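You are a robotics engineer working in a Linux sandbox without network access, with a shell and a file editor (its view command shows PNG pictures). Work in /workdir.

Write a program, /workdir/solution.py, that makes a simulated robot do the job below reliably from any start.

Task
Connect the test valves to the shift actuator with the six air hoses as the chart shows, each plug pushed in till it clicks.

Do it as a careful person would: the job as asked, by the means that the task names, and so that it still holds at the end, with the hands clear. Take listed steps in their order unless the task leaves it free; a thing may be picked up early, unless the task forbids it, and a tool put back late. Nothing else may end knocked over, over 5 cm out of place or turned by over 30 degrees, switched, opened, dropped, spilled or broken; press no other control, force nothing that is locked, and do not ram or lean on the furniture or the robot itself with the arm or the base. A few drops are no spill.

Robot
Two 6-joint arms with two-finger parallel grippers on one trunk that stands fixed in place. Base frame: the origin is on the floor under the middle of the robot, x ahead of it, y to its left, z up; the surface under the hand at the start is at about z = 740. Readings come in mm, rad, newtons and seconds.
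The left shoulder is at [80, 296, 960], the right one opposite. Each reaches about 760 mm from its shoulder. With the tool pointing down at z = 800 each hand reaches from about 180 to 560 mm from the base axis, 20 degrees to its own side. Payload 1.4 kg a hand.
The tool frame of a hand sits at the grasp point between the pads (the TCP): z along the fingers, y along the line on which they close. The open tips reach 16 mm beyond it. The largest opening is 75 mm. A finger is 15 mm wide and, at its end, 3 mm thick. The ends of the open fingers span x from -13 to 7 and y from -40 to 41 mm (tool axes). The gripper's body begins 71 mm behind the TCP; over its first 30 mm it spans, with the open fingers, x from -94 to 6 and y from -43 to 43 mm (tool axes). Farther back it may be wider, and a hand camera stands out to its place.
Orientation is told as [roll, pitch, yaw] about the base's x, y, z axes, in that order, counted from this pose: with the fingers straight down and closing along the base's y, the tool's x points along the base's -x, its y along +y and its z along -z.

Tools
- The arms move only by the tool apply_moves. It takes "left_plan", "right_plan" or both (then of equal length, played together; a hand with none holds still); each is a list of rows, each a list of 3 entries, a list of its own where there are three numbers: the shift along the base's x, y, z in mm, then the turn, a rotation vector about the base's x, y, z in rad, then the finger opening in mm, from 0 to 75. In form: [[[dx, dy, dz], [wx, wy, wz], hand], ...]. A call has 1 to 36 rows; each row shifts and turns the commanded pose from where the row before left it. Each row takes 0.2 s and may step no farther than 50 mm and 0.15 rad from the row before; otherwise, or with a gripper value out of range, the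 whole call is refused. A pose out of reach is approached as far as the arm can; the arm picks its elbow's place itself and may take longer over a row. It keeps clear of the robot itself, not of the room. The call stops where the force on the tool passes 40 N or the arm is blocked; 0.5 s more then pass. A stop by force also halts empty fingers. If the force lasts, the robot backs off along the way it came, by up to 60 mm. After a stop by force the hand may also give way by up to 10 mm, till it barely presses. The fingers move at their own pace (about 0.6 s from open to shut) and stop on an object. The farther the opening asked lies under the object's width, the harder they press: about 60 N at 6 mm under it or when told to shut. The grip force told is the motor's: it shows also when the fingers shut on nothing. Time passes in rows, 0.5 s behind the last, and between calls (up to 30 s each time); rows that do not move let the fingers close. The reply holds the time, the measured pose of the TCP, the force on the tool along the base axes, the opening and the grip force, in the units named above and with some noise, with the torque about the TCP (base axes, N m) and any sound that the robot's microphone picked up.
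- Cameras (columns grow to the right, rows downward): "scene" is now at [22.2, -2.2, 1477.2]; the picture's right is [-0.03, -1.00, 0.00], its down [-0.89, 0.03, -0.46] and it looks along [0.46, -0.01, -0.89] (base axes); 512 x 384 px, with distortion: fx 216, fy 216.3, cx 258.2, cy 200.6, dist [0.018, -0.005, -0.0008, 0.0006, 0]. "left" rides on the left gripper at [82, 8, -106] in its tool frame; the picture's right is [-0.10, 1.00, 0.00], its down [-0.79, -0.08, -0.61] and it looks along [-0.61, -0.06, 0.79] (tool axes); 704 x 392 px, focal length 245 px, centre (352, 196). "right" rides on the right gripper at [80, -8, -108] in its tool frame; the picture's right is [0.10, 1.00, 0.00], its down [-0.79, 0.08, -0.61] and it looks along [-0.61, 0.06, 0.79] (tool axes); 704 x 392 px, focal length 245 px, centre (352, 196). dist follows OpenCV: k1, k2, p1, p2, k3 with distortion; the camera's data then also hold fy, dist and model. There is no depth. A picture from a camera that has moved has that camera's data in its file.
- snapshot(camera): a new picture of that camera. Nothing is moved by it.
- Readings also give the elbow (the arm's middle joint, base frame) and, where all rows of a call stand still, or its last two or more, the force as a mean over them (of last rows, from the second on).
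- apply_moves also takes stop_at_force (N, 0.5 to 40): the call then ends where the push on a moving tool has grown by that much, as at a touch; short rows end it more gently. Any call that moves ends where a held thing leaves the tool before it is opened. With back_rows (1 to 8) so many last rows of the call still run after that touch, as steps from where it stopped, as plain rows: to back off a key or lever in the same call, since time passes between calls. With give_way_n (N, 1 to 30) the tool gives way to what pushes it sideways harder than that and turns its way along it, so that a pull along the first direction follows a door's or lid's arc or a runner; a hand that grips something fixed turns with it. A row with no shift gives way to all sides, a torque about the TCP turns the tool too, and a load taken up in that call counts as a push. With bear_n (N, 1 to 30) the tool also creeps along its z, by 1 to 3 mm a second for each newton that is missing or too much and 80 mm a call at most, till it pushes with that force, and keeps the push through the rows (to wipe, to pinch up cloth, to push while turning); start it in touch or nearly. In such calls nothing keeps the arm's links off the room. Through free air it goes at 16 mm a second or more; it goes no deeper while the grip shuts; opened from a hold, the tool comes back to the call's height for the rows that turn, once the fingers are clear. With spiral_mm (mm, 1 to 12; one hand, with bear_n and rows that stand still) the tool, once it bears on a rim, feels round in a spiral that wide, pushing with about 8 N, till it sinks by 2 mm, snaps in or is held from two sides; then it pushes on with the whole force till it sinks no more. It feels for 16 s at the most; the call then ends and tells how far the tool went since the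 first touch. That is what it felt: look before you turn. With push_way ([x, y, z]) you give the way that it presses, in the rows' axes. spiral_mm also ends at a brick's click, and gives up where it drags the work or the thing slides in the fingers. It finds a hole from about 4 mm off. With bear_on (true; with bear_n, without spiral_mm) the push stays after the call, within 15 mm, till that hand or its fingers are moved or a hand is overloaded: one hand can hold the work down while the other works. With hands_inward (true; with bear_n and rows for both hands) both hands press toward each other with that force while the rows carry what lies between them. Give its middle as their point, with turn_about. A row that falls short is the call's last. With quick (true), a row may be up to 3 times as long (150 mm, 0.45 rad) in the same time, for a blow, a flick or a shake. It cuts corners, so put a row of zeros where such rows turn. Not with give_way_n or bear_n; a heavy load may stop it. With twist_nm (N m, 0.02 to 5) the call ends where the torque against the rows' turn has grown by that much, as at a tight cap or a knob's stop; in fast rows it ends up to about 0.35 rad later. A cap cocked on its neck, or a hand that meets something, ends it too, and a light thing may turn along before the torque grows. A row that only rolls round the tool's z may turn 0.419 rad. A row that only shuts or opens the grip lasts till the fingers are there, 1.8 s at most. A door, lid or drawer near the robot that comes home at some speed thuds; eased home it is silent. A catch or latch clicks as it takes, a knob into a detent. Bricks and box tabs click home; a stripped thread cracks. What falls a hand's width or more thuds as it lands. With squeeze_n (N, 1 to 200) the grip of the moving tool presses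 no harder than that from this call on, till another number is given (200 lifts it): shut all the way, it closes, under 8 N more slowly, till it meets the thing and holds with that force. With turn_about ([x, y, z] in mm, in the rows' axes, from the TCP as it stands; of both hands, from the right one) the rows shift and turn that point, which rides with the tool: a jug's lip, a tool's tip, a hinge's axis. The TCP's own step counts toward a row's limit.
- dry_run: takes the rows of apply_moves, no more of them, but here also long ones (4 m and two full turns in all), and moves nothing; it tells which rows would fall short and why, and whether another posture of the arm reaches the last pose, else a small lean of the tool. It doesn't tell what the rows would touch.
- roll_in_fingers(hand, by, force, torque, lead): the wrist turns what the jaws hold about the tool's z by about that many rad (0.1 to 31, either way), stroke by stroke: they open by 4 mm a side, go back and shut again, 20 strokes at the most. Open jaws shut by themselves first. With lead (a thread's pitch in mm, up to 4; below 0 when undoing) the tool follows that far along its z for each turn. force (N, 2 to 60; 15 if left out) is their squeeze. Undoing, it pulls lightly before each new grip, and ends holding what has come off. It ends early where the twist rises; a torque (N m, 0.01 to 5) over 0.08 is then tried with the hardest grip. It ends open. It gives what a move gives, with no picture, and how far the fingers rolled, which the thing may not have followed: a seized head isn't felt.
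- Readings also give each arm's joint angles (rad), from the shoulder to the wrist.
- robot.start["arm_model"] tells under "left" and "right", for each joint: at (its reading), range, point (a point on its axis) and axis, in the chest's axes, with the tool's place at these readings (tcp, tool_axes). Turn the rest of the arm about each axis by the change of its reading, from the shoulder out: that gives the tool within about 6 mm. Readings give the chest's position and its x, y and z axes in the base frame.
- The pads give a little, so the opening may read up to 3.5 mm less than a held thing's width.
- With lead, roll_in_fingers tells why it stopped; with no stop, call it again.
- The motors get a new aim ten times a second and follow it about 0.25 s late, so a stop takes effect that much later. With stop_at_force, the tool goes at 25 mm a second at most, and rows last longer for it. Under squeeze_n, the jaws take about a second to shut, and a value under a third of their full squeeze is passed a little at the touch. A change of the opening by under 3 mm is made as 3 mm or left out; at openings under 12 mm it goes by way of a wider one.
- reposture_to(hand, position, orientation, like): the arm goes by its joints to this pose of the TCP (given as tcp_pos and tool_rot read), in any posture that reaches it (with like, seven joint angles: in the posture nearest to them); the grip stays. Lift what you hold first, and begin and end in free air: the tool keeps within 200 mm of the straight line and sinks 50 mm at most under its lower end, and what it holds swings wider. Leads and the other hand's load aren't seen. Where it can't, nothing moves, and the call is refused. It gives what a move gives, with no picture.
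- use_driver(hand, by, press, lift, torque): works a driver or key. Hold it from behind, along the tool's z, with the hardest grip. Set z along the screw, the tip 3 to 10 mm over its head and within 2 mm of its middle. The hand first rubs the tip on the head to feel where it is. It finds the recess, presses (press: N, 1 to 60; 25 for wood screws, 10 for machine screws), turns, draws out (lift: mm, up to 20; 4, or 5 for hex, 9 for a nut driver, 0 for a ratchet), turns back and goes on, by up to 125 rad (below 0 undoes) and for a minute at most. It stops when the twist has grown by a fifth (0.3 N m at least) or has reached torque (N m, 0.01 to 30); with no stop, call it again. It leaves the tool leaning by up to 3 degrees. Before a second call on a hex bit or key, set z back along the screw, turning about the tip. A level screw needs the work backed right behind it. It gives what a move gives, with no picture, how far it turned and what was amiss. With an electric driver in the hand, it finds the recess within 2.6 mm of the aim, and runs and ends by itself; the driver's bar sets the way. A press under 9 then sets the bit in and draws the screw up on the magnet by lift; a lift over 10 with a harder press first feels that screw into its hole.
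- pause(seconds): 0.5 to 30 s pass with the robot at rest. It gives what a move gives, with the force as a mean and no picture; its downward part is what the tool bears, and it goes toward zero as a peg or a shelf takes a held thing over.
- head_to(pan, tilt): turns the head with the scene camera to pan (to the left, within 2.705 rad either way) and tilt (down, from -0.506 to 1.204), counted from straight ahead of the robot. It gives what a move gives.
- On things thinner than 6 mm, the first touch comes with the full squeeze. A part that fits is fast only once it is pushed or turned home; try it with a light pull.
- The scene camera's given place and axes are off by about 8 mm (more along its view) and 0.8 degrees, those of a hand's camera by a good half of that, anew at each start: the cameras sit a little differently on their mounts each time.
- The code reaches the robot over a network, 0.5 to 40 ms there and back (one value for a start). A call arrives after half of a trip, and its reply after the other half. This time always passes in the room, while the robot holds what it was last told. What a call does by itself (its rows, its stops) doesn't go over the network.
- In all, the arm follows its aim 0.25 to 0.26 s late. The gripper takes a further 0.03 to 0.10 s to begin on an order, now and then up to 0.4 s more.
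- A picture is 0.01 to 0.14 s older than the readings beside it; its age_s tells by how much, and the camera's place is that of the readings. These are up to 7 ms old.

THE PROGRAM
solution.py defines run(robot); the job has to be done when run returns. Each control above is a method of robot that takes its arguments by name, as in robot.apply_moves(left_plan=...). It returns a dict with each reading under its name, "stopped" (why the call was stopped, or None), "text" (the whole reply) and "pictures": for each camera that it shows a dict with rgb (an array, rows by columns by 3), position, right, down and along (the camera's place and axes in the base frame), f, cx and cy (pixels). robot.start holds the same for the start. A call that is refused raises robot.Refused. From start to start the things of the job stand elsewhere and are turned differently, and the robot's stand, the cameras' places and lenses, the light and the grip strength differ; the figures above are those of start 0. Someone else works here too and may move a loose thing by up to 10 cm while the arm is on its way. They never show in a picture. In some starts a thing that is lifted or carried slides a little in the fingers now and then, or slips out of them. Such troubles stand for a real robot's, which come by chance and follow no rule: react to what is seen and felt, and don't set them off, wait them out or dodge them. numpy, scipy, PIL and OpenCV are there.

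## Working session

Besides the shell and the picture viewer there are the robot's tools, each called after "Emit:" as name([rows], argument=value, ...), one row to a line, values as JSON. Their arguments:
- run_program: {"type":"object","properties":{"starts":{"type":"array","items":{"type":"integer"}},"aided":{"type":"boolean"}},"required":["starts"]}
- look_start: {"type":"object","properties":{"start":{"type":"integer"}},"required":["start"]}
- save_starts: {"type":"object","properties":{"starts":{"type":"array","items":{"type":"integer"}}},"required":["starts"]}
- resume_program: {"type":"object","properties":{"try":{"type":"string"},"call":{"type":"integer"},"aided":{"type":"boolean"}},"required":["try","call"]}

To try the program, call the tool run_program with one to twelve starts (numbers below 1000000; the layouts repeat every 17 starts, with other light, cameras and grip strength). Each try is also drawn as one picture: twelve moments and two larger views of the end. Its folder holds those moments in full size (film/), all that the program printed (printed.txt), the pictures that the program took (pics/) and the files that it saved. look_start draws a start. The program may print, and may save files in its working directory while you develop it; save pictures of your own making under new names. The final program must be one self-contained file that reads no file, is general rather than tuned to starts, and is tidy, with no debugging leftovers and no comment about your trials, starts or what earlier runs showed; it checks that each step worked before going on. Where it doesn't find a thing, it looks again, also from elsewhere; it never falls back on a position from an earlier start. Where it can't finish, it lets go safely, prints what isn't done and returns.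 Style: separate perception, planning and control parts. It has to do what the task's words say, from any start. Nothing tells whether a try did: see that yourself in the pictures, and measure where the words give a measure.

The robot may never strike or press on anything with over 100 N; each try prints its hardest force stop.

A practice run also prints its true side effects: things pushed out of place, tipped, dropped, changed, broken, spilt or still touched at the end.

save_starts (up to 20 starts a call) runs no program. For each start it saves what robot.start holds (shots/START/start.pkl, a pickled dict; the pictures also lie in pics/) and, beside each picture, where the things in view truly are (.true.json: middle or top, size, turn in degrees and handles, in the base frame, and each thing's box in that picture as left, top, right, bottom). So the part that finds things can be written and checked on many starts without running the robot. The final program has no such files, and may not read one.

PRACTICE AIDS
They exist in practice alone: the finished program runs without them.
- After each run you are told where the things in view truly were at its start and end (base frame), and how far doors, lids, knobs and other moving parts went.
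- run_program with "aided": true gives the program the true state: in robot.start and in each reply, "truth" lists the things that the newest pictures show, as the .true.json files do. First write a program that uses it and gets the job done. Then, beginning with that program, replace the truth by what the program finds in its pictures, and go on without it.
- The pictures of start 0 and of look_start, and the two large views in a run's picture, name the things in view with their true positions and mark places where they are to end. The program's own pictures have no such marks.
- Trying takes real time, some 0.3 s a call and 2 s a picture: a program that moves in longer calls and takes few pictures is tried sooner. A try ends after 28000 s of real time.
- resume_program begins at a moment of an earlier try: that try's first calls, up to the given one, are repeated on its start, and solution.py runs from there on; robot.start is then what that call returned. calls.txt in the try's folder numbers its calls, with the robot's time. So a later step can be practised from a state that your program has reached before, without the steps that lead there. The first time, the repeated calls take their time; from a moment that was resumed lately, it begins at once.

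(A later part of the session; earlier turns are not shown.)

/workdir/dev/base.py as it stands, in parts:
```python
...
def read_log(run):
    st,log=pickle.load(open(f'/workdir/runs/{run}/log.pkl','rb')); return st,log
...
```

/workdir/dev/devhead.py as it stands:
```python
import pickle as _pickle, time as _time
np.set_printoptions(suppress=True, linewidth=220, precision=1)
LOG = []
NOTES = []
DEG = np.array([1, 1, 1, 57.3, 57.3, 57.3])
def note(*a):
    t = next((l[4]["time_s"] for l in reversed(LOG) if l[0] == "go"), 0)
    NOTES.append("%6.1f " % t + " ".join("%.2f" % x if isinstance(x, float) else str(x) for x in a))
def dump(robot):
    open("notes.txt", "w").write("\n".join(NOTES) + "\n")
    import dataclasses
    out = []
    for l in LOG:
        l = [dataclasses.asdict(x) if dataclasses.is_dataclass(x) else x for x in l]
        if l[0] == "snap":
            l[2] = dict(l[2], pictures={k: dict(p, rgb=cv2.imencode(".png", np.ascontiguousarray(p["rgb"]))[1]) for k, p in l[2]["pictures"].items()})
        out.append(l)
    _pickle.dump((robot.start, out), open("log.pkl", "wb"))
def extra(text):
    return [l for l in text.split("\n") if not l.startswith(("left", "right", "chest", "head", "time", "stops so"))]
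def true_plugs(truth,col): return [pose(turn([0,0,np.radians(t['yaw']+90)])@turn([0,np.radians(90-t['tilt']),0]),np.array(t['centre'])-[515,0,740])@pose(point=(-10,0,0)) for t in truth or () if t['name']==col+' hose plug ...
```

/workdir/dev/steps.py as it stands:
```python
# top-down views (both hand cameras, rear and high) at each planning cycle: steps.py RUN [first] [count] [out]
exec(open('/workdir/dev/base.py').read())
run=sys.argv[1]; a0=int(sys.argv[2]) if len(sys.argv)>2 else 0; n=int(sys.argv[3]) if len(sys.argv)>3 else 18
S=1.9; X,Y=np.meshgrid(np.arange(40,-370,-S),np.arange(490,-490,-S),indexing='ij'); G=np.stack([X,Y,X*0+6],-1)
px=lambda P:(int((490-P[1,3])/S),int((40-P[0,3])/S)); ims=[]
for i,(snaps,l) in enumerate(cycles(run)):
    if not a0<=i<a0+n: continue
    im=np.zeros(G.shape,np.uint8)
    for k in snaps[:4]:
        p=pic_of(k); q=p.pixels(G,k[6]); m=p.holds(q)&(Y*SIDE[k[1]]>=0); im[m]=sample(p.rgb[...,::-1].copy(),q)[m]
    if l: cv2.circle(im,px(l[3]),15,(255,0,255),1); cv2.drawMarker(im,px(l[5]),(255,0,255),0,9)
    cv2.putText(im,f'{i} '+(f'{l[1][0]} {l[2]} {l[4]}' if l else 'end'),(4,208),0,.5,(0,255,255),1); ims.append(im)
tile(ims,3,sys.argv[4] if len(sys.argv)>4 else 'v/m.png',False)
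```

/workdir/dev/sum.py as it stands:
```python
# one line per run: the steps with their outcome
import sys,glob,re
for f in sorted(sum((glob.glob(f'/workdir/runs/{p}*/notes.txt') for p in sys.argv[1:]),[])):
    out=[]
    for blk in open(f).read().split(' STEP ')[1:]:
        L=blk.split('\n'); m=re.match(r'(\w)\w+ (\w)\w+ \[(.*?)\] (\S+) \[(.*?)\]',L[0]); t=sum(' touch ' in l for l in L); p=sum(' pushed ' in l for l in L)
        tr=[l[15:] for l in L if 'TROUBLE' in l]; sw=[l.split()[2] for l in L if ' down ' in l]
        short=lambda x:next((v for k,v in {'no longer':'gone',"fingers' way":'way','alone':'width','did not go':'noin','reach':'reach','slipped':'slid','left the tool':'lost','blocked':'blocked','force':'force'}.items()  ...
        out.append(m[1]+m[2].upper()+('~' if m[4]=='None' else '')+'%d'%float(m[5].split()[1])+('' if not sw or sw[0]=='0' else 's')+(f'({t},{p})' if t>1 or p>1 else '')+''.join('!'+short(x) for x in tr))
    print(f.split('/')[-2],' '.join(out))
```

Emit:
run_program(starts=[49,66,83,100], aided=true)

```text
start 49: the program ran to its end; ended at 782 s after 500 calls; force stops 0; side effects: none; picture: runs/034_start49/film.png
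truly, at the start (base frame, mm): blue air hose middle [306.0, 64.0, 745.0]; blue hose plug middle [416.0, 146.0, 748.0], turned -70.0 degrees; blue hose plug middle [436.0, 62.0, 748.0], turned -71.0 degrees; green air hose middle [280.0, -21.0, 745.0]; green hose plug middle [413.0, -24.0, 748.0], turned -105.0 degrees; green hose plug middle [388.0, -100.0, 748.0], turned -112.0 degrees; red air hose middle [462.0, 453.0, 743.0]; red hose plug middle [541.0, 345.0, 748.0], turned -127.0 degrees; yellow air hose middle [335.0, -89.0, 743.0]; yellow hose plug middle [469.0, -81.0, 748.0], turned -104.0 degrees; yellow hose plug middle [449.0, -158.0, 748.0], turned -104.0 degrees; white air hose middle [320.0, 65.0, 745.0]; white hose plug middle [453.0, 103.0, 748.0], turned -90.0 degrees; white hose plug middle [441.0, 19.0, 748.0], turned -94.0 degrees; orange air hose middle [343.0, -298.0, 743.0]; orange hose plug middle [451.0, -219.0, 748.0], turned -71.0 degrees
truly, at the end (base frame, mm): blue air hose middle [431.0, 92.0, 762.0]; blue hose plug middle [508.0, 250.0, 780.0], turned -90.0 degrees; blue hose plug middle [508.0, -51.0, 780.0], turned -89.0 degrees; green air hose middle [450.0, 40.0, 770.0]; green hose plug middle [508.0, 209.0, 780.0], turned -88.0 degrees; green hose plug middle [506.0, -131.0, 780.0], turned -92.0 degrees; red air hose middle [416.0, 42.0, 770.0]; red hose plug middle [508.0, -89.0, 780.0], turned -90.0 degrees; red hose plug middle [508.0, 170.0, 780.0], turned -90.0 degrees; yellow air hose middle [427.0, -35.0, 758.0]; yellow hose plug middle [508.0, 130.0, 780.0], turned -89.0 degrees; yellow hose plug middle [508.0, -211.0, 780.0], turned -89.0 degrees; white air hose middle [447.0, -62.0, 772.0]; white hose plug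 middle [508.0, 90.0, 780.0], turned -90.0 degrees; white hose plug middle [507.0, -249.0, 780.0], turned -91.0 degrees; orange air hose middle [407.0, -63.0, 773.0]
All six hoses are connected.

start 66: the program ran to its end; ended at 1013 s after 586 calls; force stops 0; side effects: none; picture: runs/034_start66/film.png
truly, at the start (base frame, mm): blue air hose middle [306.0, 64.0, 745.0]; blue hose plug middle [416.0, 146.0, 748.0], turned -70.0 degrees; blue hose plug middle [436.0, 62.0, 748.0], turned -71.0 degrees; green air hose middle [280.0, -21.0, 745.0]; green hose plug middle [413.0, -24.0, 748.0], turned -105.0 degrees; green hose plug middle [388.0, -100.0, 748.0], turned -112.0 degrees; red air hose middle [462.0, 453.0, 743.0]; red hose plug middle [541.0, 345.0, 748.0], turned -127.0 degrees; yellow air hose middle [335.0, -89.0, 743.0]; yellow hose plug middle [469.0, -81.0, 748.0], turned -104.0 degrees; yellow hose plug middle [449.0, -158.0, 748.0], turned -104.0 degrees; white air hose middle [320.0, 65.0, 745.0]; white hose plug middle [453.0, 103.0, 748.0], turned -90.0 degrees; white hose plug middle [441.0, 19.0, 748.0], turned -94.0 degrees; orange air hose middle [343.0, -298.0, 743.0]; orange hose plug middle [451.0, -219.0, 748.0], turned -71.0 degrees
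truly, at the end (base frame, mm): blue air hose middle [409.0, 176.0, 752.0]; blue hose plug middle [508.0, 250.0, 780.0], turned -90.0 degrees; blue hose plug middle [504.0, 99.0, 749.0], turned -145.0 degrees; green air hose middle [426.0, 47.0, 760.0]; green hose plug middle [508.0, 209.0, 780.0], turned -89.0 degrees; green hose plug middle [508.0, -131.0, 780.0], turned -91.0 degrees; red air hose middle [406.0, 44.0, 769.0]; red hose plug middle [508.0, -89.0, 780.0], turned -90.0 degrees; red hose plug middle [508.0, 170.0, 780.0], turned -90.0 degrees; yellow air hose middle [422.0, -40.0, 759.0]; yellow hose plug middle [508.0, 130.0, 780.0], turned -89.0 degrees; yellow hose plug middle [508.0, -211.0, 780.0], turned -91.0 degrees; white air hose middle [419.0, 144.0, 753.0]; white hose plug middle [507.0, 90.0, 780.0], turned -92.0 degrees; white hose plug middle [486.0, 82.0, 749.0], turned -173.0 degrees; orange air hose middle [415.0, -64.0, 763.0]
Not seen to be connected: SPLIT A, RANGE B

start 83: the program ran to its end; ended at 992 s after 582 calls; force stops 0; side effects: none; picture: runs/034_start83/film.png
truly, at the start (base frame, mm): blue air hose middle [306.0, 64.0, 745.0]; blue hose plug middle [416.0, 146.0, 748.0], turned -70.0 degrees; blue hose plug middle [436.0, 62.0, 748.0], turned -71.0 degrees; green air hose middle [280.0, -21.0, 745.0]; green hose plug middle [413.0, -24.0, 748.0], turned -105.0 degrees; green hose plug middle [388.0, -100.0, 748.0], turned -112.0 degrees; red air hose middle [462.0, 453.0, 743.0]; red hose plug middle [589.0, 409.0, 748.0], turned -127.0 degrees; red hose plug middle [541.0, 345.0, 748.0], turned -127.0 degrees; yellow air hose middle [335.0, -89.0, 743.0]; yellow hose plug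 middle [469.0, -81.0, 748.0], turned -104.0 degrees; yellow hose plug middle [449.0, -158.0, 748.0], turned -104.0 degrees; white air hose middle [320.0, 65.0, 745.0]; white hose plug middle [453.0, 103.0, 748.0], turned -90.0 degrees; white hose plug middle [441.0, 19.0, 748.0], turned -94.0 degrees; orange air hose middle [343.0, -298.0, 743.0]
truly, at the end (base frame, mm): blue air hose middle [439.0, 77.0, 754.0]; blue hose plug middle [508.0, 249.0, 780.0], turned -89.0 degrees; blue hose plug middle [508.0, -51.0, 780.0], turned -90.0 degrees; green air hose middle [408.0, -63.0, 758.0]; green hose plug middle [461.0, 96.0, 748.0], turned 151.0 degrees; green hose plug middle [507.0, -131.0, 780.0], turned -90.0 degrees; red air hose middle [462.0, 453.0, 743.0]; red hose plug middle [589.0, 409.0, 748.0], turned -127.0 degrees; red hose plug middle [541.0, 345.0, 748.0], turned -127.0 degrees; yellow air hose middle [453.0, -18.0, 767.0]; yellow hose plug middle [507.0, 130.0, 780.0], turned -90.0 degrees; yellow hose plug middle [508.0, -211.0, 780.0], turned -91.0 degrees; white air hose middle [431.0, -71.0, 766.0]; white hose plug middle [508.0, 89.0, 780.0], turned -88.0 degrees; white hose plug middle [508.0, -249.0, 780.0], turned -92.0 degrees; orange air hose middle [369.0, -226.0, 750.0]
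Not seen to be connected: valve 2, valve 3, valve 6, SPLIT B

start 100: the program ran to its end; ended at 1012 s after 635 calls; force stops 0; side effects: none; picture: runs/034_start100/film.png
truly, at the start (base frame, mm): blue air hose middle [306.0, 64.0, 745.0]; blue hose plug middle [416.0, 146.0, 748.0], turned -70.0 degrees; blue hose plug middle [436.0, 62.0, 748.0], turned -71.0 degrees; green air hose middle [280.0, -21.0, 745.0]; green hose plug middle [413.0, -24.0, 748.0], turned -105.0 degrees; green hose plug middle [388.0, -100.0, 748.0], turned -112.0 degrees; red air hose middle [462.0, 453.0, 743.0]; red hose plug middle [589.0, 409.0, 748.0], turned -127.0 degrees; red hose plug middle [541.0, 345.0, 748.0], turned -127.0 degrees; yellow air hose middle [335.0, -89.0, 743.0]; yellow hose plug middle [469.0, -81.0, 748.0], turned -104.0 degrees; yellow hose plug middle [449.0, -158.0, 748.0], turned -104.0 degrees; white air hose middle [320.0, 65.0, 745.0]; white hose plug middle [453.0, 103.0, 748.0], turned -90.0 degrees; white hose plug middle [441.0, 19.0, 748.0], turned -94.0 degrees; orange air hose middle [343.0, -298.0, 743.0]
truly, at the end (base frame, mm): blue air hose middle [410.0, 100.0, 758.0]; blue hose plug middle [508.0, 250.0, 780.0], turned -89.0 degrees; blue hose plug middle [508.0, -51.0, 780.0], turned -89.0 degrees; green air hose middle [454.0, 36.0, 774.0]; green hose plug middle [508.0, 209.0, 780.0], turned -88.0 degrees; green hose plug middle [508.0, -131.0, 780.0], turned -91.0 degrees; red air hose middle [409.0, 41.0, 773.0]; red hose plug middle [508.0, -89.0, 780.0], turned -90.0 degrees; red hose plug middle [508.0, 170.0, 780.0], turned -90.0 degrees; yellow air hose middle [433.0, -31.0, 759.0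]; yellow hose plug middle [508.0, 130.0, 780.0], turned -90.0 degrees; yellow hose plug middle [506.0, -211.0, 780.0], turned -92.0 degrees; white air hose middle [451.0, -60.0, 771.0]; white hose plug middle [508.0, 90.0, 780.0], turned -90.0 degrees; white hose plug middle [507.0, -249.0, 780.0], turned -91.0 degrees; orange air hose middle [406.0, -62.0, 774.0]
All six hoses are connected.
```

```bash
cd /workdir; python dev/sum.py 034 && python dev/steps.py 034_start49 0 12 v/m.png && python dev/steps.py 034_start100 3 15 v/n.png
```

```text
034_start100 lW90(2,1) lB250 rY-211(2,1) rG-131(3,4) rW-249 rB-51!lost rB-51s(1,3) lR170(2,1) rY~50!width lG210!way lG210!lost lG210s(2,1) rY~42!blocked rY~59 lY130 lR-89 rO-169 rO50
034_start49 lW90 lB250 rY-211 rW-249 rB-51 rG-131 lG210 lR170(2,1) rY~33!blocked rY~5 lY130 lR-89 rO-169(6,3) rO50
034_start66 rG-131 lW90 lB250 rY-211 lG210 lW~290!way lY130 rO-169 rO50 lW~-120!way lW~-120s!way lW~-30s!way lW~-120s!way lR170(2,1) lR-89 lW~-120s!way
034_start83 rY-211(2,1) rG-131 rW-249(2,1) rB-51 lW90 lB~250 lB250 rY~-410 rY~0 lY130(2,3) rG~170 lG~190!width rO-169 lG~190s lG210s!way lG~190s!width rG~-150 lG210!way lG~170!way rG~-88
```

View /workdir/v/m.png

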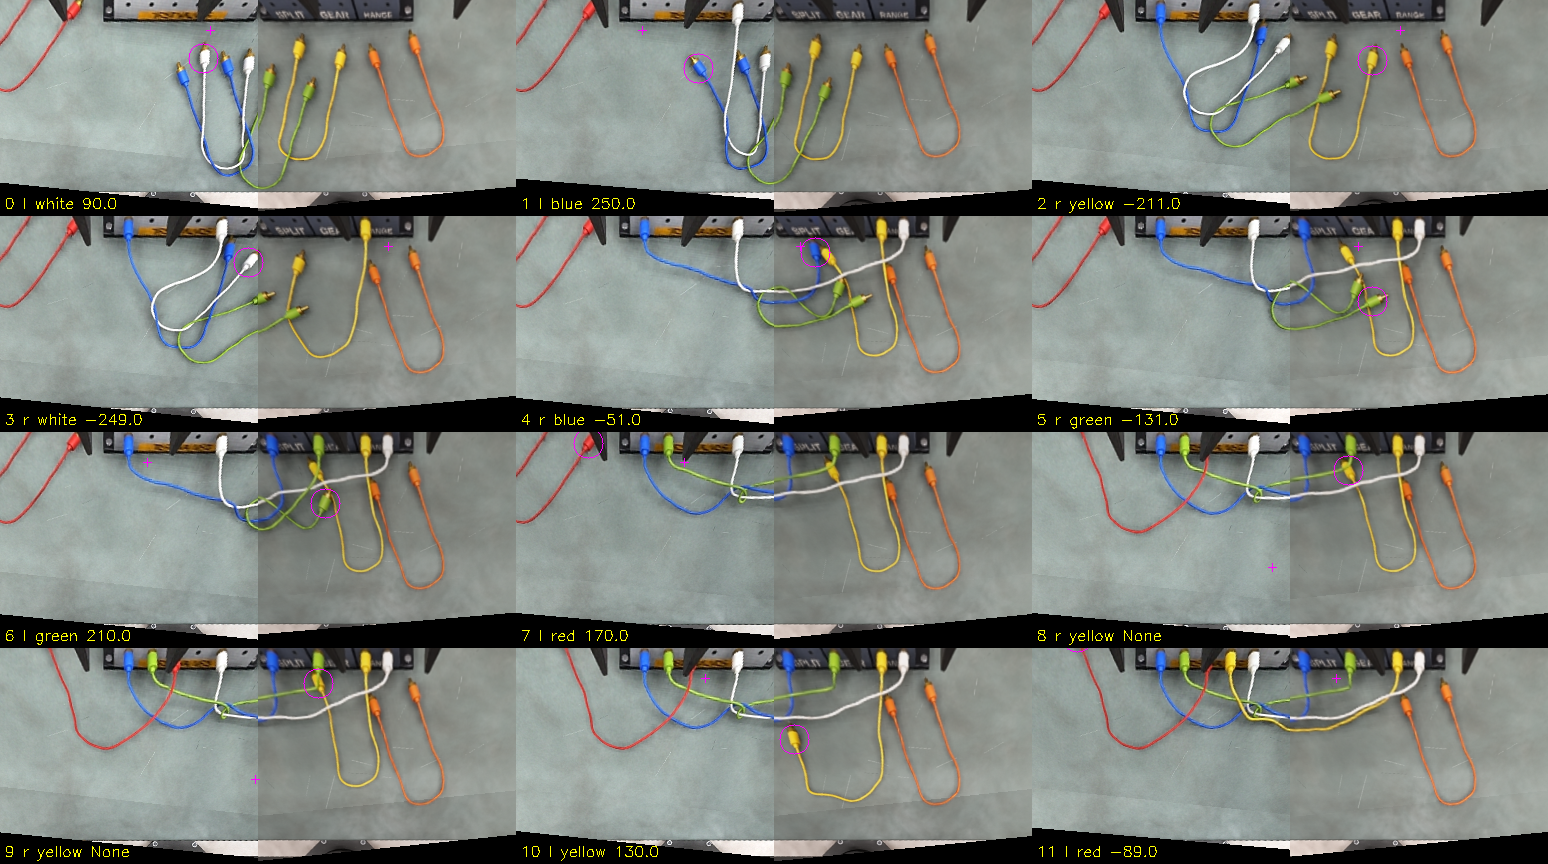

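View /workdir/v/n.png

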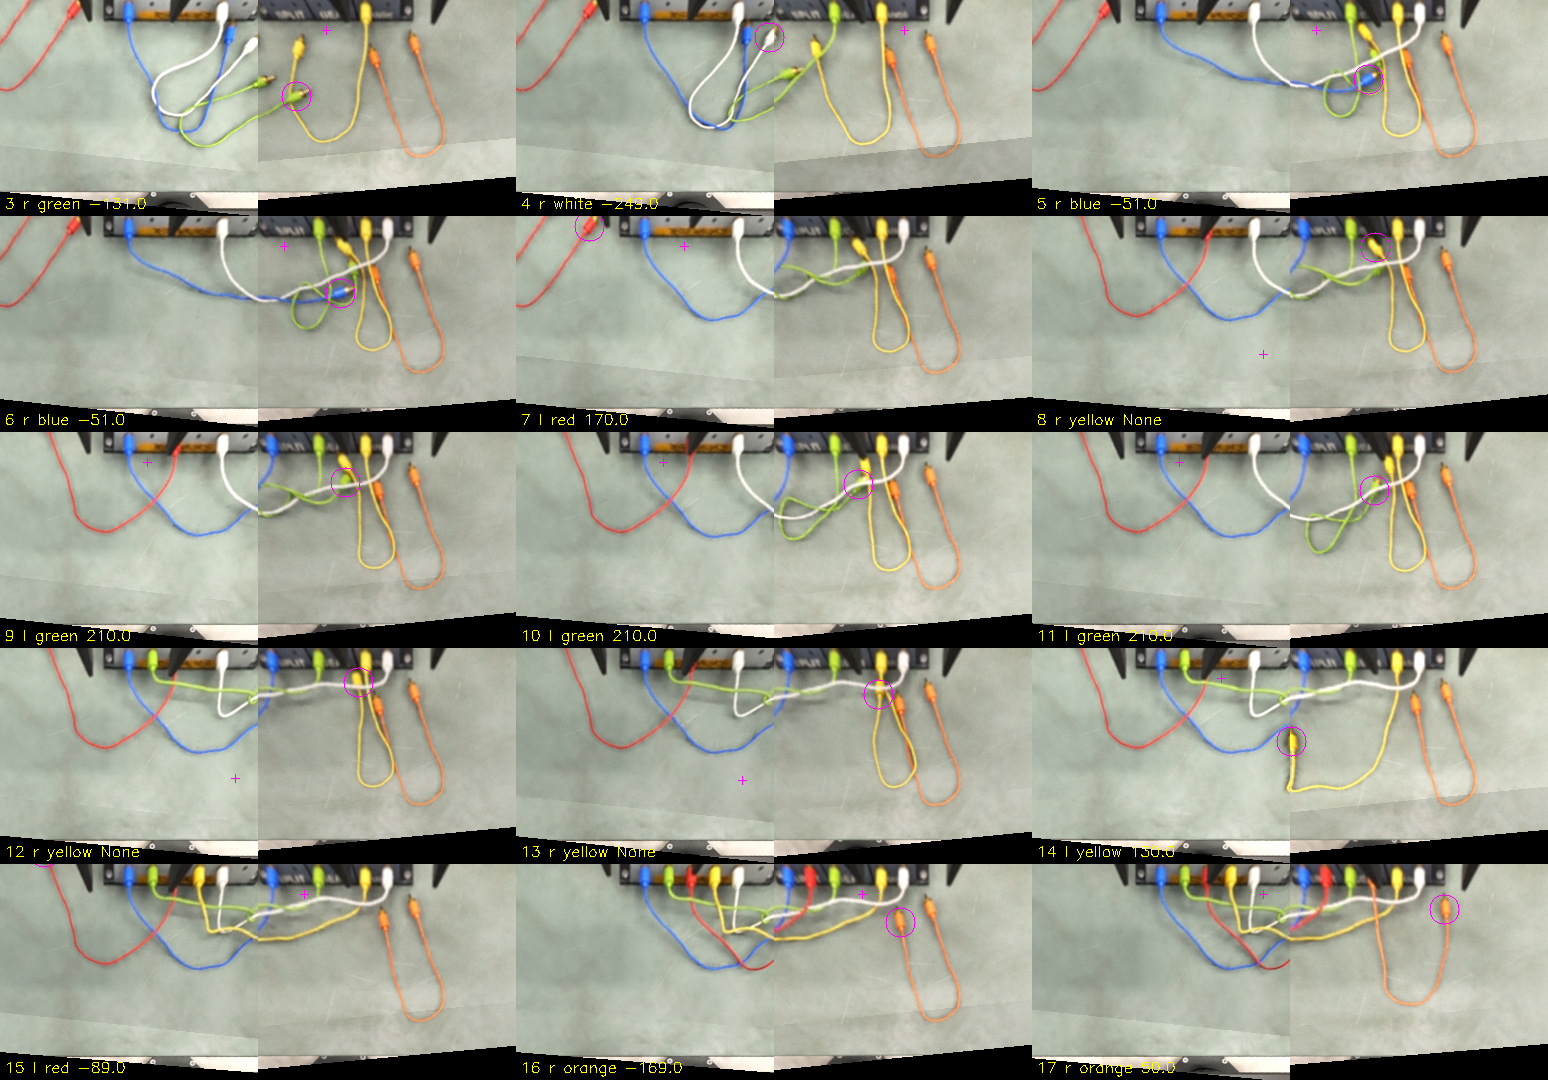

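```bash
cd /workdir && grep -h -B4 -A1 "TROUBLE.*block" runs/034_start49/notes.txt runs/034_start100/notes.txt | cut -c1-260; python - <<'E'
exec(open('/workdir/dev/base.py').read())
for run,col,y in(('034_start49','green',-131),('034_start100','yellow',-211)):
    st,log=read_log(run); last=None; out=[]
    for l in log:
        if l[0]=='step': out.append(f'|{l[2][0]}{l[4]}')
        if l[0]=='snap':
            for t in l[2].get('truth') or ():
                if t['name']==col+' hose plug' and abs(t['centre'][1]-y)<4 and t['centre'][2]>770:
                    if t['centre'][0]!=last: out.append(str(t['centre'][0])); last=t['centre'][0]
        if l[0]=='go' and l[4]['stopped']: print(run,l[4]['time_s'],l[4]['stopped'],l[4][l[1]+'_tcp_pos'],l[4][l[1]+'_ft_force'],l[4][l[1]+'_joint angles'],extra(l[4]['text']))
    print(' '.join(out))
E
```

```text
 463.2 plan 12.42 Yl_0 Yl130 Rr-89 Ol-169 Or50 | y<w0.0
 463.2 STEP right yellow [ -34.  -111.6] None [-217.3   33.5] (0.0, 0.0, False) PULL [ -82.5 -134.7]
 472.7 look 460 (17, array([ 3.7, -0.1,  2.7, -0.7, -0.1, -0.3]))
 481.4 hose 2.30 4.71 [-2.1 -1.9  6.2]
 485.8 TROUBLE stopped in row 20 (right hand): the arm was blocked; the commanded pose is now the measured one
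 495.7 look 473 (12, array([-0.5,  0. , -1. , -0.1, -0.1,  0.4]))
--
 742.1 plan 11.42 Yl_0 Yl130 Rr-89 Ol-169 Or50 | 
 742.1 STEP right yellow [ -25.1 -191.2] None [-208.3   42.5] (0.0, 0.0, False) PULL [ -77.7 -197.1]
 750.0 look 705 (8, array([ 1. ,  2.2,  1.3,  0. , -0.1,  0.1]))
 754.5 hose 1.00 4.70 [-1.6 -2.3  7.8]
 758.2 TROUBLE stopped in row 16 (right hand): the arm was blocked (hand on something outside); the commanded pose is now the measured one
 768.3 look 718 (11, array([-0.1, -0.9, -1.5, -0.2,  0. ,  0. ]))
034_start49 99.7 stopped in row 9 (left hand): the arm was blocked; the commanded pose is now the measured one [494.9, 82.4, 800.7] [-1.0, -0.5, 0.9] [0.527, 0.675, 0.0, 1.731, 0.192, 1.888, 0.536] ['heard: snap', 'stopped in row 9 (left hand): the arm was blocked; the commanded pose is now the measured one']
034_start49 140.8 stopped in row 7 (left hand): the arm was blocked; the commanded pose is now the measured one [493.0, 247.6, 798.2] [0.5, -2.1, -0.5] [0.143, 0.515, 0.0, 2.025, 0.012, 1.679, 0.182] ['heard: snap', 'stopped in row 7 (left hand): the arm was blocked; the commanded pose is now the measured one']
034_start49 180.4 stopped in row 7 (right hand): the arm was blocked; the commanded pose is now the measured one [491.4, -210.5, 795.8] [0.3, 0.7, -1.6] [0.232, 0.532, 0.0, 2.009, 0.005, 1.689, 0.173] ['heard: snap', 'stopped in row 7 (right hand): the arm was blocked; the commanded pose is now the measured one']
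034_start49 225.8 stopped in row 8 (right hand): the arm was blocked; the commanded pose is now the measured one [494.0, -249.3, 795.7] [-0.2, 0.9, -2.4] [0.133, 0.522, 0.0, 2.026, -0.003, 1.639, 0.082] ['heard: snap', 'stopped in row 8 (right hand): the arm was blocked; the commanded pose is now the measured one']
034_start49 283.4 stopped in row 9 (right hand): the arm was blocked; the commanded pose is now the measured one [492.1, -47.0, 796.6] [-0.5, 0.1, 1.5] [0.583, 0.749, 0.0, 1.599, 0.281, 1.855, 0.485] ['heard: snap', 'stopped in row 9 (right hand): the arm was blocked; the commanded pose is now the measured one']
034_start49 328.0 stopped in row 8 (right hand): the arm was blocked; the commanded pose is now the measured one [491.5, -128.3, 795.9] [-0.7, 0.9, 0.1] [0.422, 0.625, 0.0, 1.827, 0.148, 1.782, 0.344] ['heard: snap', 'stopped in row 8 (right hand): the arm was blocked; the commanded pose is now the measured one']
034_start49 393.3 stopped in row 7 (left hand): the arm was blocked; the commanded pose is now the measured one [492.1, 206.1, 796.9] [2.2, -1.1, -2.3] [0.248, 0.536, 0.0, 1.997, 0.024, 1.731, 0.284] ['heard: snap', 'stopped in row 7 (left hand): the arm was blocked; the commanded pose is now the measured one']
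034_start49 450.2 stopped in row 7 (left hand): the arm was blocked; the commanded pose is now the measured one [490.6, 164.7, 799.8] [-0.1, -1.3, 0.4] [0.353, 0.559, 0.0, 1.944, 0.061, 1.796, 0.37] ['heard: snap', 'stopped in row 7 (left hand): the arm was blocked; the commanded pose is now the measured one']
034_start49 485.8 stopped in row 20 (right hand): the arm was blocked; the commanded pose is now the measured one [439.9, -92.7, 759.7] [2.3, -4.3, -2.6] [0.552, 0.784, 0.0, 1.637, 0.565, 1.936, 1.119] ['stopped in row 20 (right hand): the arm was blocked; the commanded pose is now the measured one']
034_start49 563.7 stopped in row 9 (left hand): the arm was blocked; the commanded pose is now the measured one [492.3, 123.3, 800.7] [-0.2, -0.5, -0.5] [0.443, 0.606, 0.0, 1.857, 0.11, 1.84, 0.45] ['heard: snap', 'stopped in row 9 (left hand): the arm was blocked; the commanded pose is now the measured one']
034_start49 663.9 stopped in row 7 (right hand): the arm was blocked; the commanded pose is now the measured one [479.9, -166.9, 797.9] [-0.3, 0.9, 0.0] [0.346, 0.565, 0.0, 1.908, 0.161, 1.745, 0.272] ['stopped in row 7 (right hand): the arm was blocked; the commanded pose is now the measured one']
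034_start49 688.5 stopped in row 7 (right hand): the arm was blocked; the commanded pose is now the measured one [479.9, -166.6, 797.1] [-0.4, 1.1, 1.5] [0.346, 0.565, 0.0, 1.911, 0.154, 1.744, 0.269] ['stopped in row 7 (right hand): the arm was blocked; the commanded pose is now the measured one']
034_start49 713.0 stopped in row 7 (right hand): the arm was blocked; the commanded pose is now the measured one [491.0, -167.2, 796.7] [-0.2, 1.0, 0.3] [0.339, 0.578, 0.0, 1.909, 0.101, 1.745, 0.271] ['heard: snap', 'stopped in row 7 (right hand): the arm was blocked; the commanded pose is now the measured one']
|w90.0 |b250.0 |y-211.0 |w-249.0 |b-51.0 |g-131.0 476.0 488.0 489.0 491.0 502.0 508.0 |g210.0 |r170.0 |yNone 506.0 |yNone |y130.0 |r-89.0 |o-169.0 |o50.0
034_start100 113.9 stopped in row 8 (left hand): the arm was blocked; the commanded pose is now the measured one [491.3, 82.5, 798.5] [0.6, -1.1, 0.5] [0.531, 0.672, 0.0, 1.744, 0.187, 1.885, 0.529] ['heard: snap', 'stopped in row 8 (left hand): the arm was blocked; the commanded pose is now the measured one']
034_start100 154.0 stopped in row 8 (left hand): the arm was blocked; the commanded pose is now the measured one [494.1, 247.4, 794.9] [1.2, -1.5, -1.9] [0.145, 0.527, 0.0, 2.018, 0.01, 1.684, 0.185] ['heard: snap', 'stopped in row 8 (left hand): the arm was blocked; the commanded pose is now the measured one']
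034_start100 202.7 stopped in row 7 (right hand): the arm was blocked; the commanded pose is now the measured one [493.8, -210.8, 795.9] [-0.3, 0.9, 0.0] [0.229, 0.538, 0.0, 2.0, 0.007, 1.686, 0.162] ['heard: snap', 'stopped in row 7 (right hand): the arm was blocked; the commanded pose is now the measured one']
034_start100 251.3 stopped in row 8 (right hand): the arm was blocked; the commanded pose is now the measured one [486.1, -128.7, 797.1] [-0.1, 0.4, -0.2] [0.424, 0.614, 0.0, 1.836, 0.166, 1.772, 0.326] ['stopped in row 8 (right hand): the arm was blocked; the commanded pose is now the measured one']
034_start100 253.8 stopped in row 10 (right hand): the arm was blocked; the commanded pose is now the measured one [487.5, -128.8, 798.3] [-1.4, 1.8, 0.4] [0.417, 0.63, 0.0, 1.789, 0.227, 1.758, 0.335] ['stopped in row 10 (right hand): the arm was blocked; the commanded pose is now the measured one']
034_start100 256.3 stopped in row 10 (right hand): the arm was blocked; the commanded pose is now the measured one [488.1, -128.7, 796.7] [-1.4, 1.0, -2.0] [0.429, 0.597, 0.0, 1.892, 0.075, 1.791, 0.326] ['stopped in row 10 (right hand): the arm was blocked; the commanded pose is now the measured one']
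034_start100 272.4 stopped in row 8 (right hand): the arm was blocked; the commanded pose is now the measured one [491.5, -128.3, 794.9] [0.0, 0.0, 0.1] [0.433, 0.599, 0.0, 1.916, 0.017, 1.808, 0.335] ['heard: snap', 'stopped in row 8 (right hand): the arm was blocked; the commanded pose is now the measured one']
034_start100 317.2 stopped in row 8 (right hand): the arm was blocked; the commanded pose is now the measured one [495.8, -249.8, 794.3] [-0.1, 1.2, -2.4] [0.129, 0.527, 0.0, 2.032, -0.023, 1.63, 0.08] ['heard: snap', 'stopped in row 8 (right hand): the arm was blocked; the commanded pose is now the measured one']
034_start100 379.4 stopped in row 5 (right hand): the held thing left the tool; the commanded pose is now the measured one [400.0, -138.7, 772.5] [0.3, 0.8, -1.0] [0.569, 0.552, 0.0, 2.028, 0.382, 2.103, 1.365] ['stopped in row 5 (right hand): the held thing left the tool; the commanded pose is now the measured one']
034_start100 443.4 stopped in row 9 (right hand): the arm was blocked; the commanded pose is now the measured one [488.2, -47.6, 800.3] [0.5, 0.8, 0.0] [0.586, 0.731, 0.0, 1.614, 0.286, 1.85, 0.478] ['stopped in row 9 (right hand): the arm was blocked; the commanded pose is now the measured one']
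034_start100 445.9 stopped in row 9 (right hand): the arm was blocked; the commanded pose is now the measured one [489.1, -47.4, 801.2] [0.2, 0.7, 0.4] [0.579, 0.757, 0.0, 1.545, 0.372, 1.831, 0.475] ['stopped in row 9 (right hand): the arm was blocked; the commanded pose is now the measured one']
034_start100 515.9 stopped in row 8 (left hand): the arm was blocked; the commanded pose is now the measured one [491.1, 164.7, 800.4] [0.2, -1.1, -1.0] [0.354, 0.555, 0.0, 1.955, 0.044, 1.803, 0.37] ['heard: snap', 'stopped in row 8 (left hand): the arm was blocked; the commanded pose is now the measured one']
034_start100 652.8 stopped in row 7 (left hand): the held thing left the tool; the commanded pose is now the measured one [437.2, -164.0, 902.5] [0.3, -0.4, 0.0] [0.897, 1.037, 0.0, 0.651, 0.852, 1.644, 0.162] ['stopped in row 7 (left hand): the held thing left the tool; the commanded pose is now the measured one']
034_start100 720.2 stopped in row 7 (left hand): the arm was blocked; the commanded pose is now the measured one [483.0, 207.4, 794.7] [-0.8, -1.6, 0.6] [0.25, 0.52, 0.0, 2.032, 0.014, 1.731, 0.278] ['heard: snap', 'stopped in row 7 (left hand): the arm was blocked; the commanded pose is now the measured one']
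034_start100 758.2 stopped in row 16 (right hand): the arm was blocked (hand on something outside); the commanded pose is now the measured one [447.1, -164.5, 758.4] [2.8, -6.1, 1.1] [0.398, 0.752, 0.0, 1.698, 0.59, 1.958, 1.145] ['stopped in row 16 (right hand): the arm was blocked (hand on something outside); the commanded pose is now the measured one']
034_start100 858.1 stopped in row 9 (left hand): the arm was blocked; the commanded pose is now the measured one [489.0, 124.0, 797.9] [-0.1, -1.8, 0.5] [0.44, 0.606, 0.0, 1.869, 0.108, 1.829, 0.461] ['heard: snap', 'stopped in row 9 (left hand): the arm was blocked; the commanded pose is now the measured one']
034_start100 946.9 stopped in row 8 (right hand): the arm was blocked; the commanded pose is now the measured one [491.2, -167.9, 795.1] [-0.7, 3.2, 1.6] [0.332, 0.576, 0.0, 1.925, 0.077, 1.728, 0.25] ['heard: snap', 'stopped in row 8 (right hand): the arm was blocked; the commanded pose is now the measured one']
|w90.0 |b250.0 |y-211.0 475.0 487.0 490.0 495.0 493.0 490.0 502.0 508.0 |g-131.0 |w-249.0 |b-51.0 |b-51.0 |r170.0 |yNone |g210.0 |g210.0 |g210.0 |yNone 506.0 |yNone |y130.0 |r-89.0 |o-169.0 |o50.0
```

```bash
cd /workdir && python dev/steps.py 034_start66 4 12 v/m.png && python dev/steps.py 034_start83 2 18 v/n.png; grep -h "STEP\|stuck\|TROUBLE\| plan " runs/034_start66/notes.txt | tail -32 | cut -c1-200
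```

```text
 702.1 plan 39.89 Wr~-30 Wr-249 Br-51 Rr170 Rl-89 | b<w0.3 b<w0.7 b<w0.9 b<o0.9
 702.1 STEP left white [-30.2  93.4] None [-58. -30.] (0.3, 0.0, False) 
 722.8 TROUBLE something is in the fingers' way
 764.2 stuck blue Place(x=-6.0, y=104.0, heading=np.float64(-0.91), seated=False) boxed 0
 764.2 stuck blue Place(x=-6.0, y=104.0, heading=np.float64(-0.91), seated=False) boxed 0
 764.2 plan 47.28 Wr_-120 Wr-249 Br-51 Rr170 Rl-89 | b<w0.4 b<w0.7 b<w0.8 b<w1.0 w<y0.1 w<y1.0 w<o1.0
 764.2 STEP left white [-30.1  93.2] None [-175. -120.] (0.3, 0.0, False) 
 784.7 TROUBLE something is in the fingers' way
 826.0 stuck blue Place(x=-16.0, y=103.0, heading=np.float64(-3.1), seated=False) boxed 0
 826.0 stuck white Place(x=-28.0, y=92.0, heading=np.float64(-1.49), seated=False) boxed 0
 826.0 stuck blue Place(x=-16.0, y=103.0, heading=np.float64(-3.1), seated=False) boxed 0
 826.0 stuck white Place(x=-28.0, y=92.0, heading=np.float64(-1.49), seated=False) boxed 0
 826.0 plan 73.77 Br-51 Wr_-120 Rr170 Wr-249 Rl-89 | w<y0.1 w<y1.0 w<o0.1 w<o1.0
 826.0 STEP left red [ 20.2 352.3] 170.00 [-17. 170.] (0.55, 0, False) 
 875.0 stuck blue Place(x=-16.0, y=103.0, heading=np.float64(-3.09), seated=False) boxed 0
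 875.0 stuck white Place(x=-28.0, y=93.0, heading=np.float64(-1.52), seated=False) boxed 0
 875.0 stuck blue Place(x=-16.0, y=103.0, heading=np.float64(-3.09), seated=False) boxed 0
 875.0 stuck white Place(x=-28.0, y=93.0, heading=np.float64(-1.52), seated=False) boxed 0
 875.0 plan 71.65 Br~-10 Wr-249 Br-51 Rr-89 | r<o0.1 w<y1.0 w<o1.0
 875.0 STEP left red [ 63.9 406.5] -89.00 [-17. -89.] (0.55, 0, False) 
 945.0 stuck blue Place(x=-16.0, y=103.0, heading=np.float64(-3.1), seated=False) boxed 0
 945.0 stuck white Place(x=-28.0, y=93.0, heading=np.float64(-1.53), seated=False)  0
 945.0 stuck blue Place(x=-16.0, y=103.0, heading=np.float64(-3.1), seated=False) boxed 0
 945.0 stuck white Place(x=-28.0, y=93.0, heading=np.float64(-1.53), seated=False)  0
 945.0 plan 54.88 Wr_-120 Wr-249 Br-51 | w<r0.2 w<r0.9 w<y0.1 w<y1.0 w<o0.1 w<o1.0
 945.0 STEP left white [-28.3  92.6] None [-175. -120.] (0.3, 0.0, False) 
 964.7 TROUBLE something is in the fingers' way
1004.2 stuck blue Place(x=-16.0, y=103.0, heading=np.float64(-3.1), seated=False) boxed 0
1004.2 stuck white Place(x=-28.0, y=93.0, heading=np.float64(-1.48), seated=False) boxed 0
1004.2 stuck blue Place(x=-16.0, y=103.0, heading=np.float64(-3.1), seated=False) boxed 0
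1004.2 stuck white Place(x=-28.0, y=93.0, heading=np.float64(-1.48), seated=False) boxed 0
1004.2 plan 73.23 Br-51 Wr_-120 Wr-249 | w<r0.2 w<r0.9 w<y1.0 w<o0.1 w<o1.0
```

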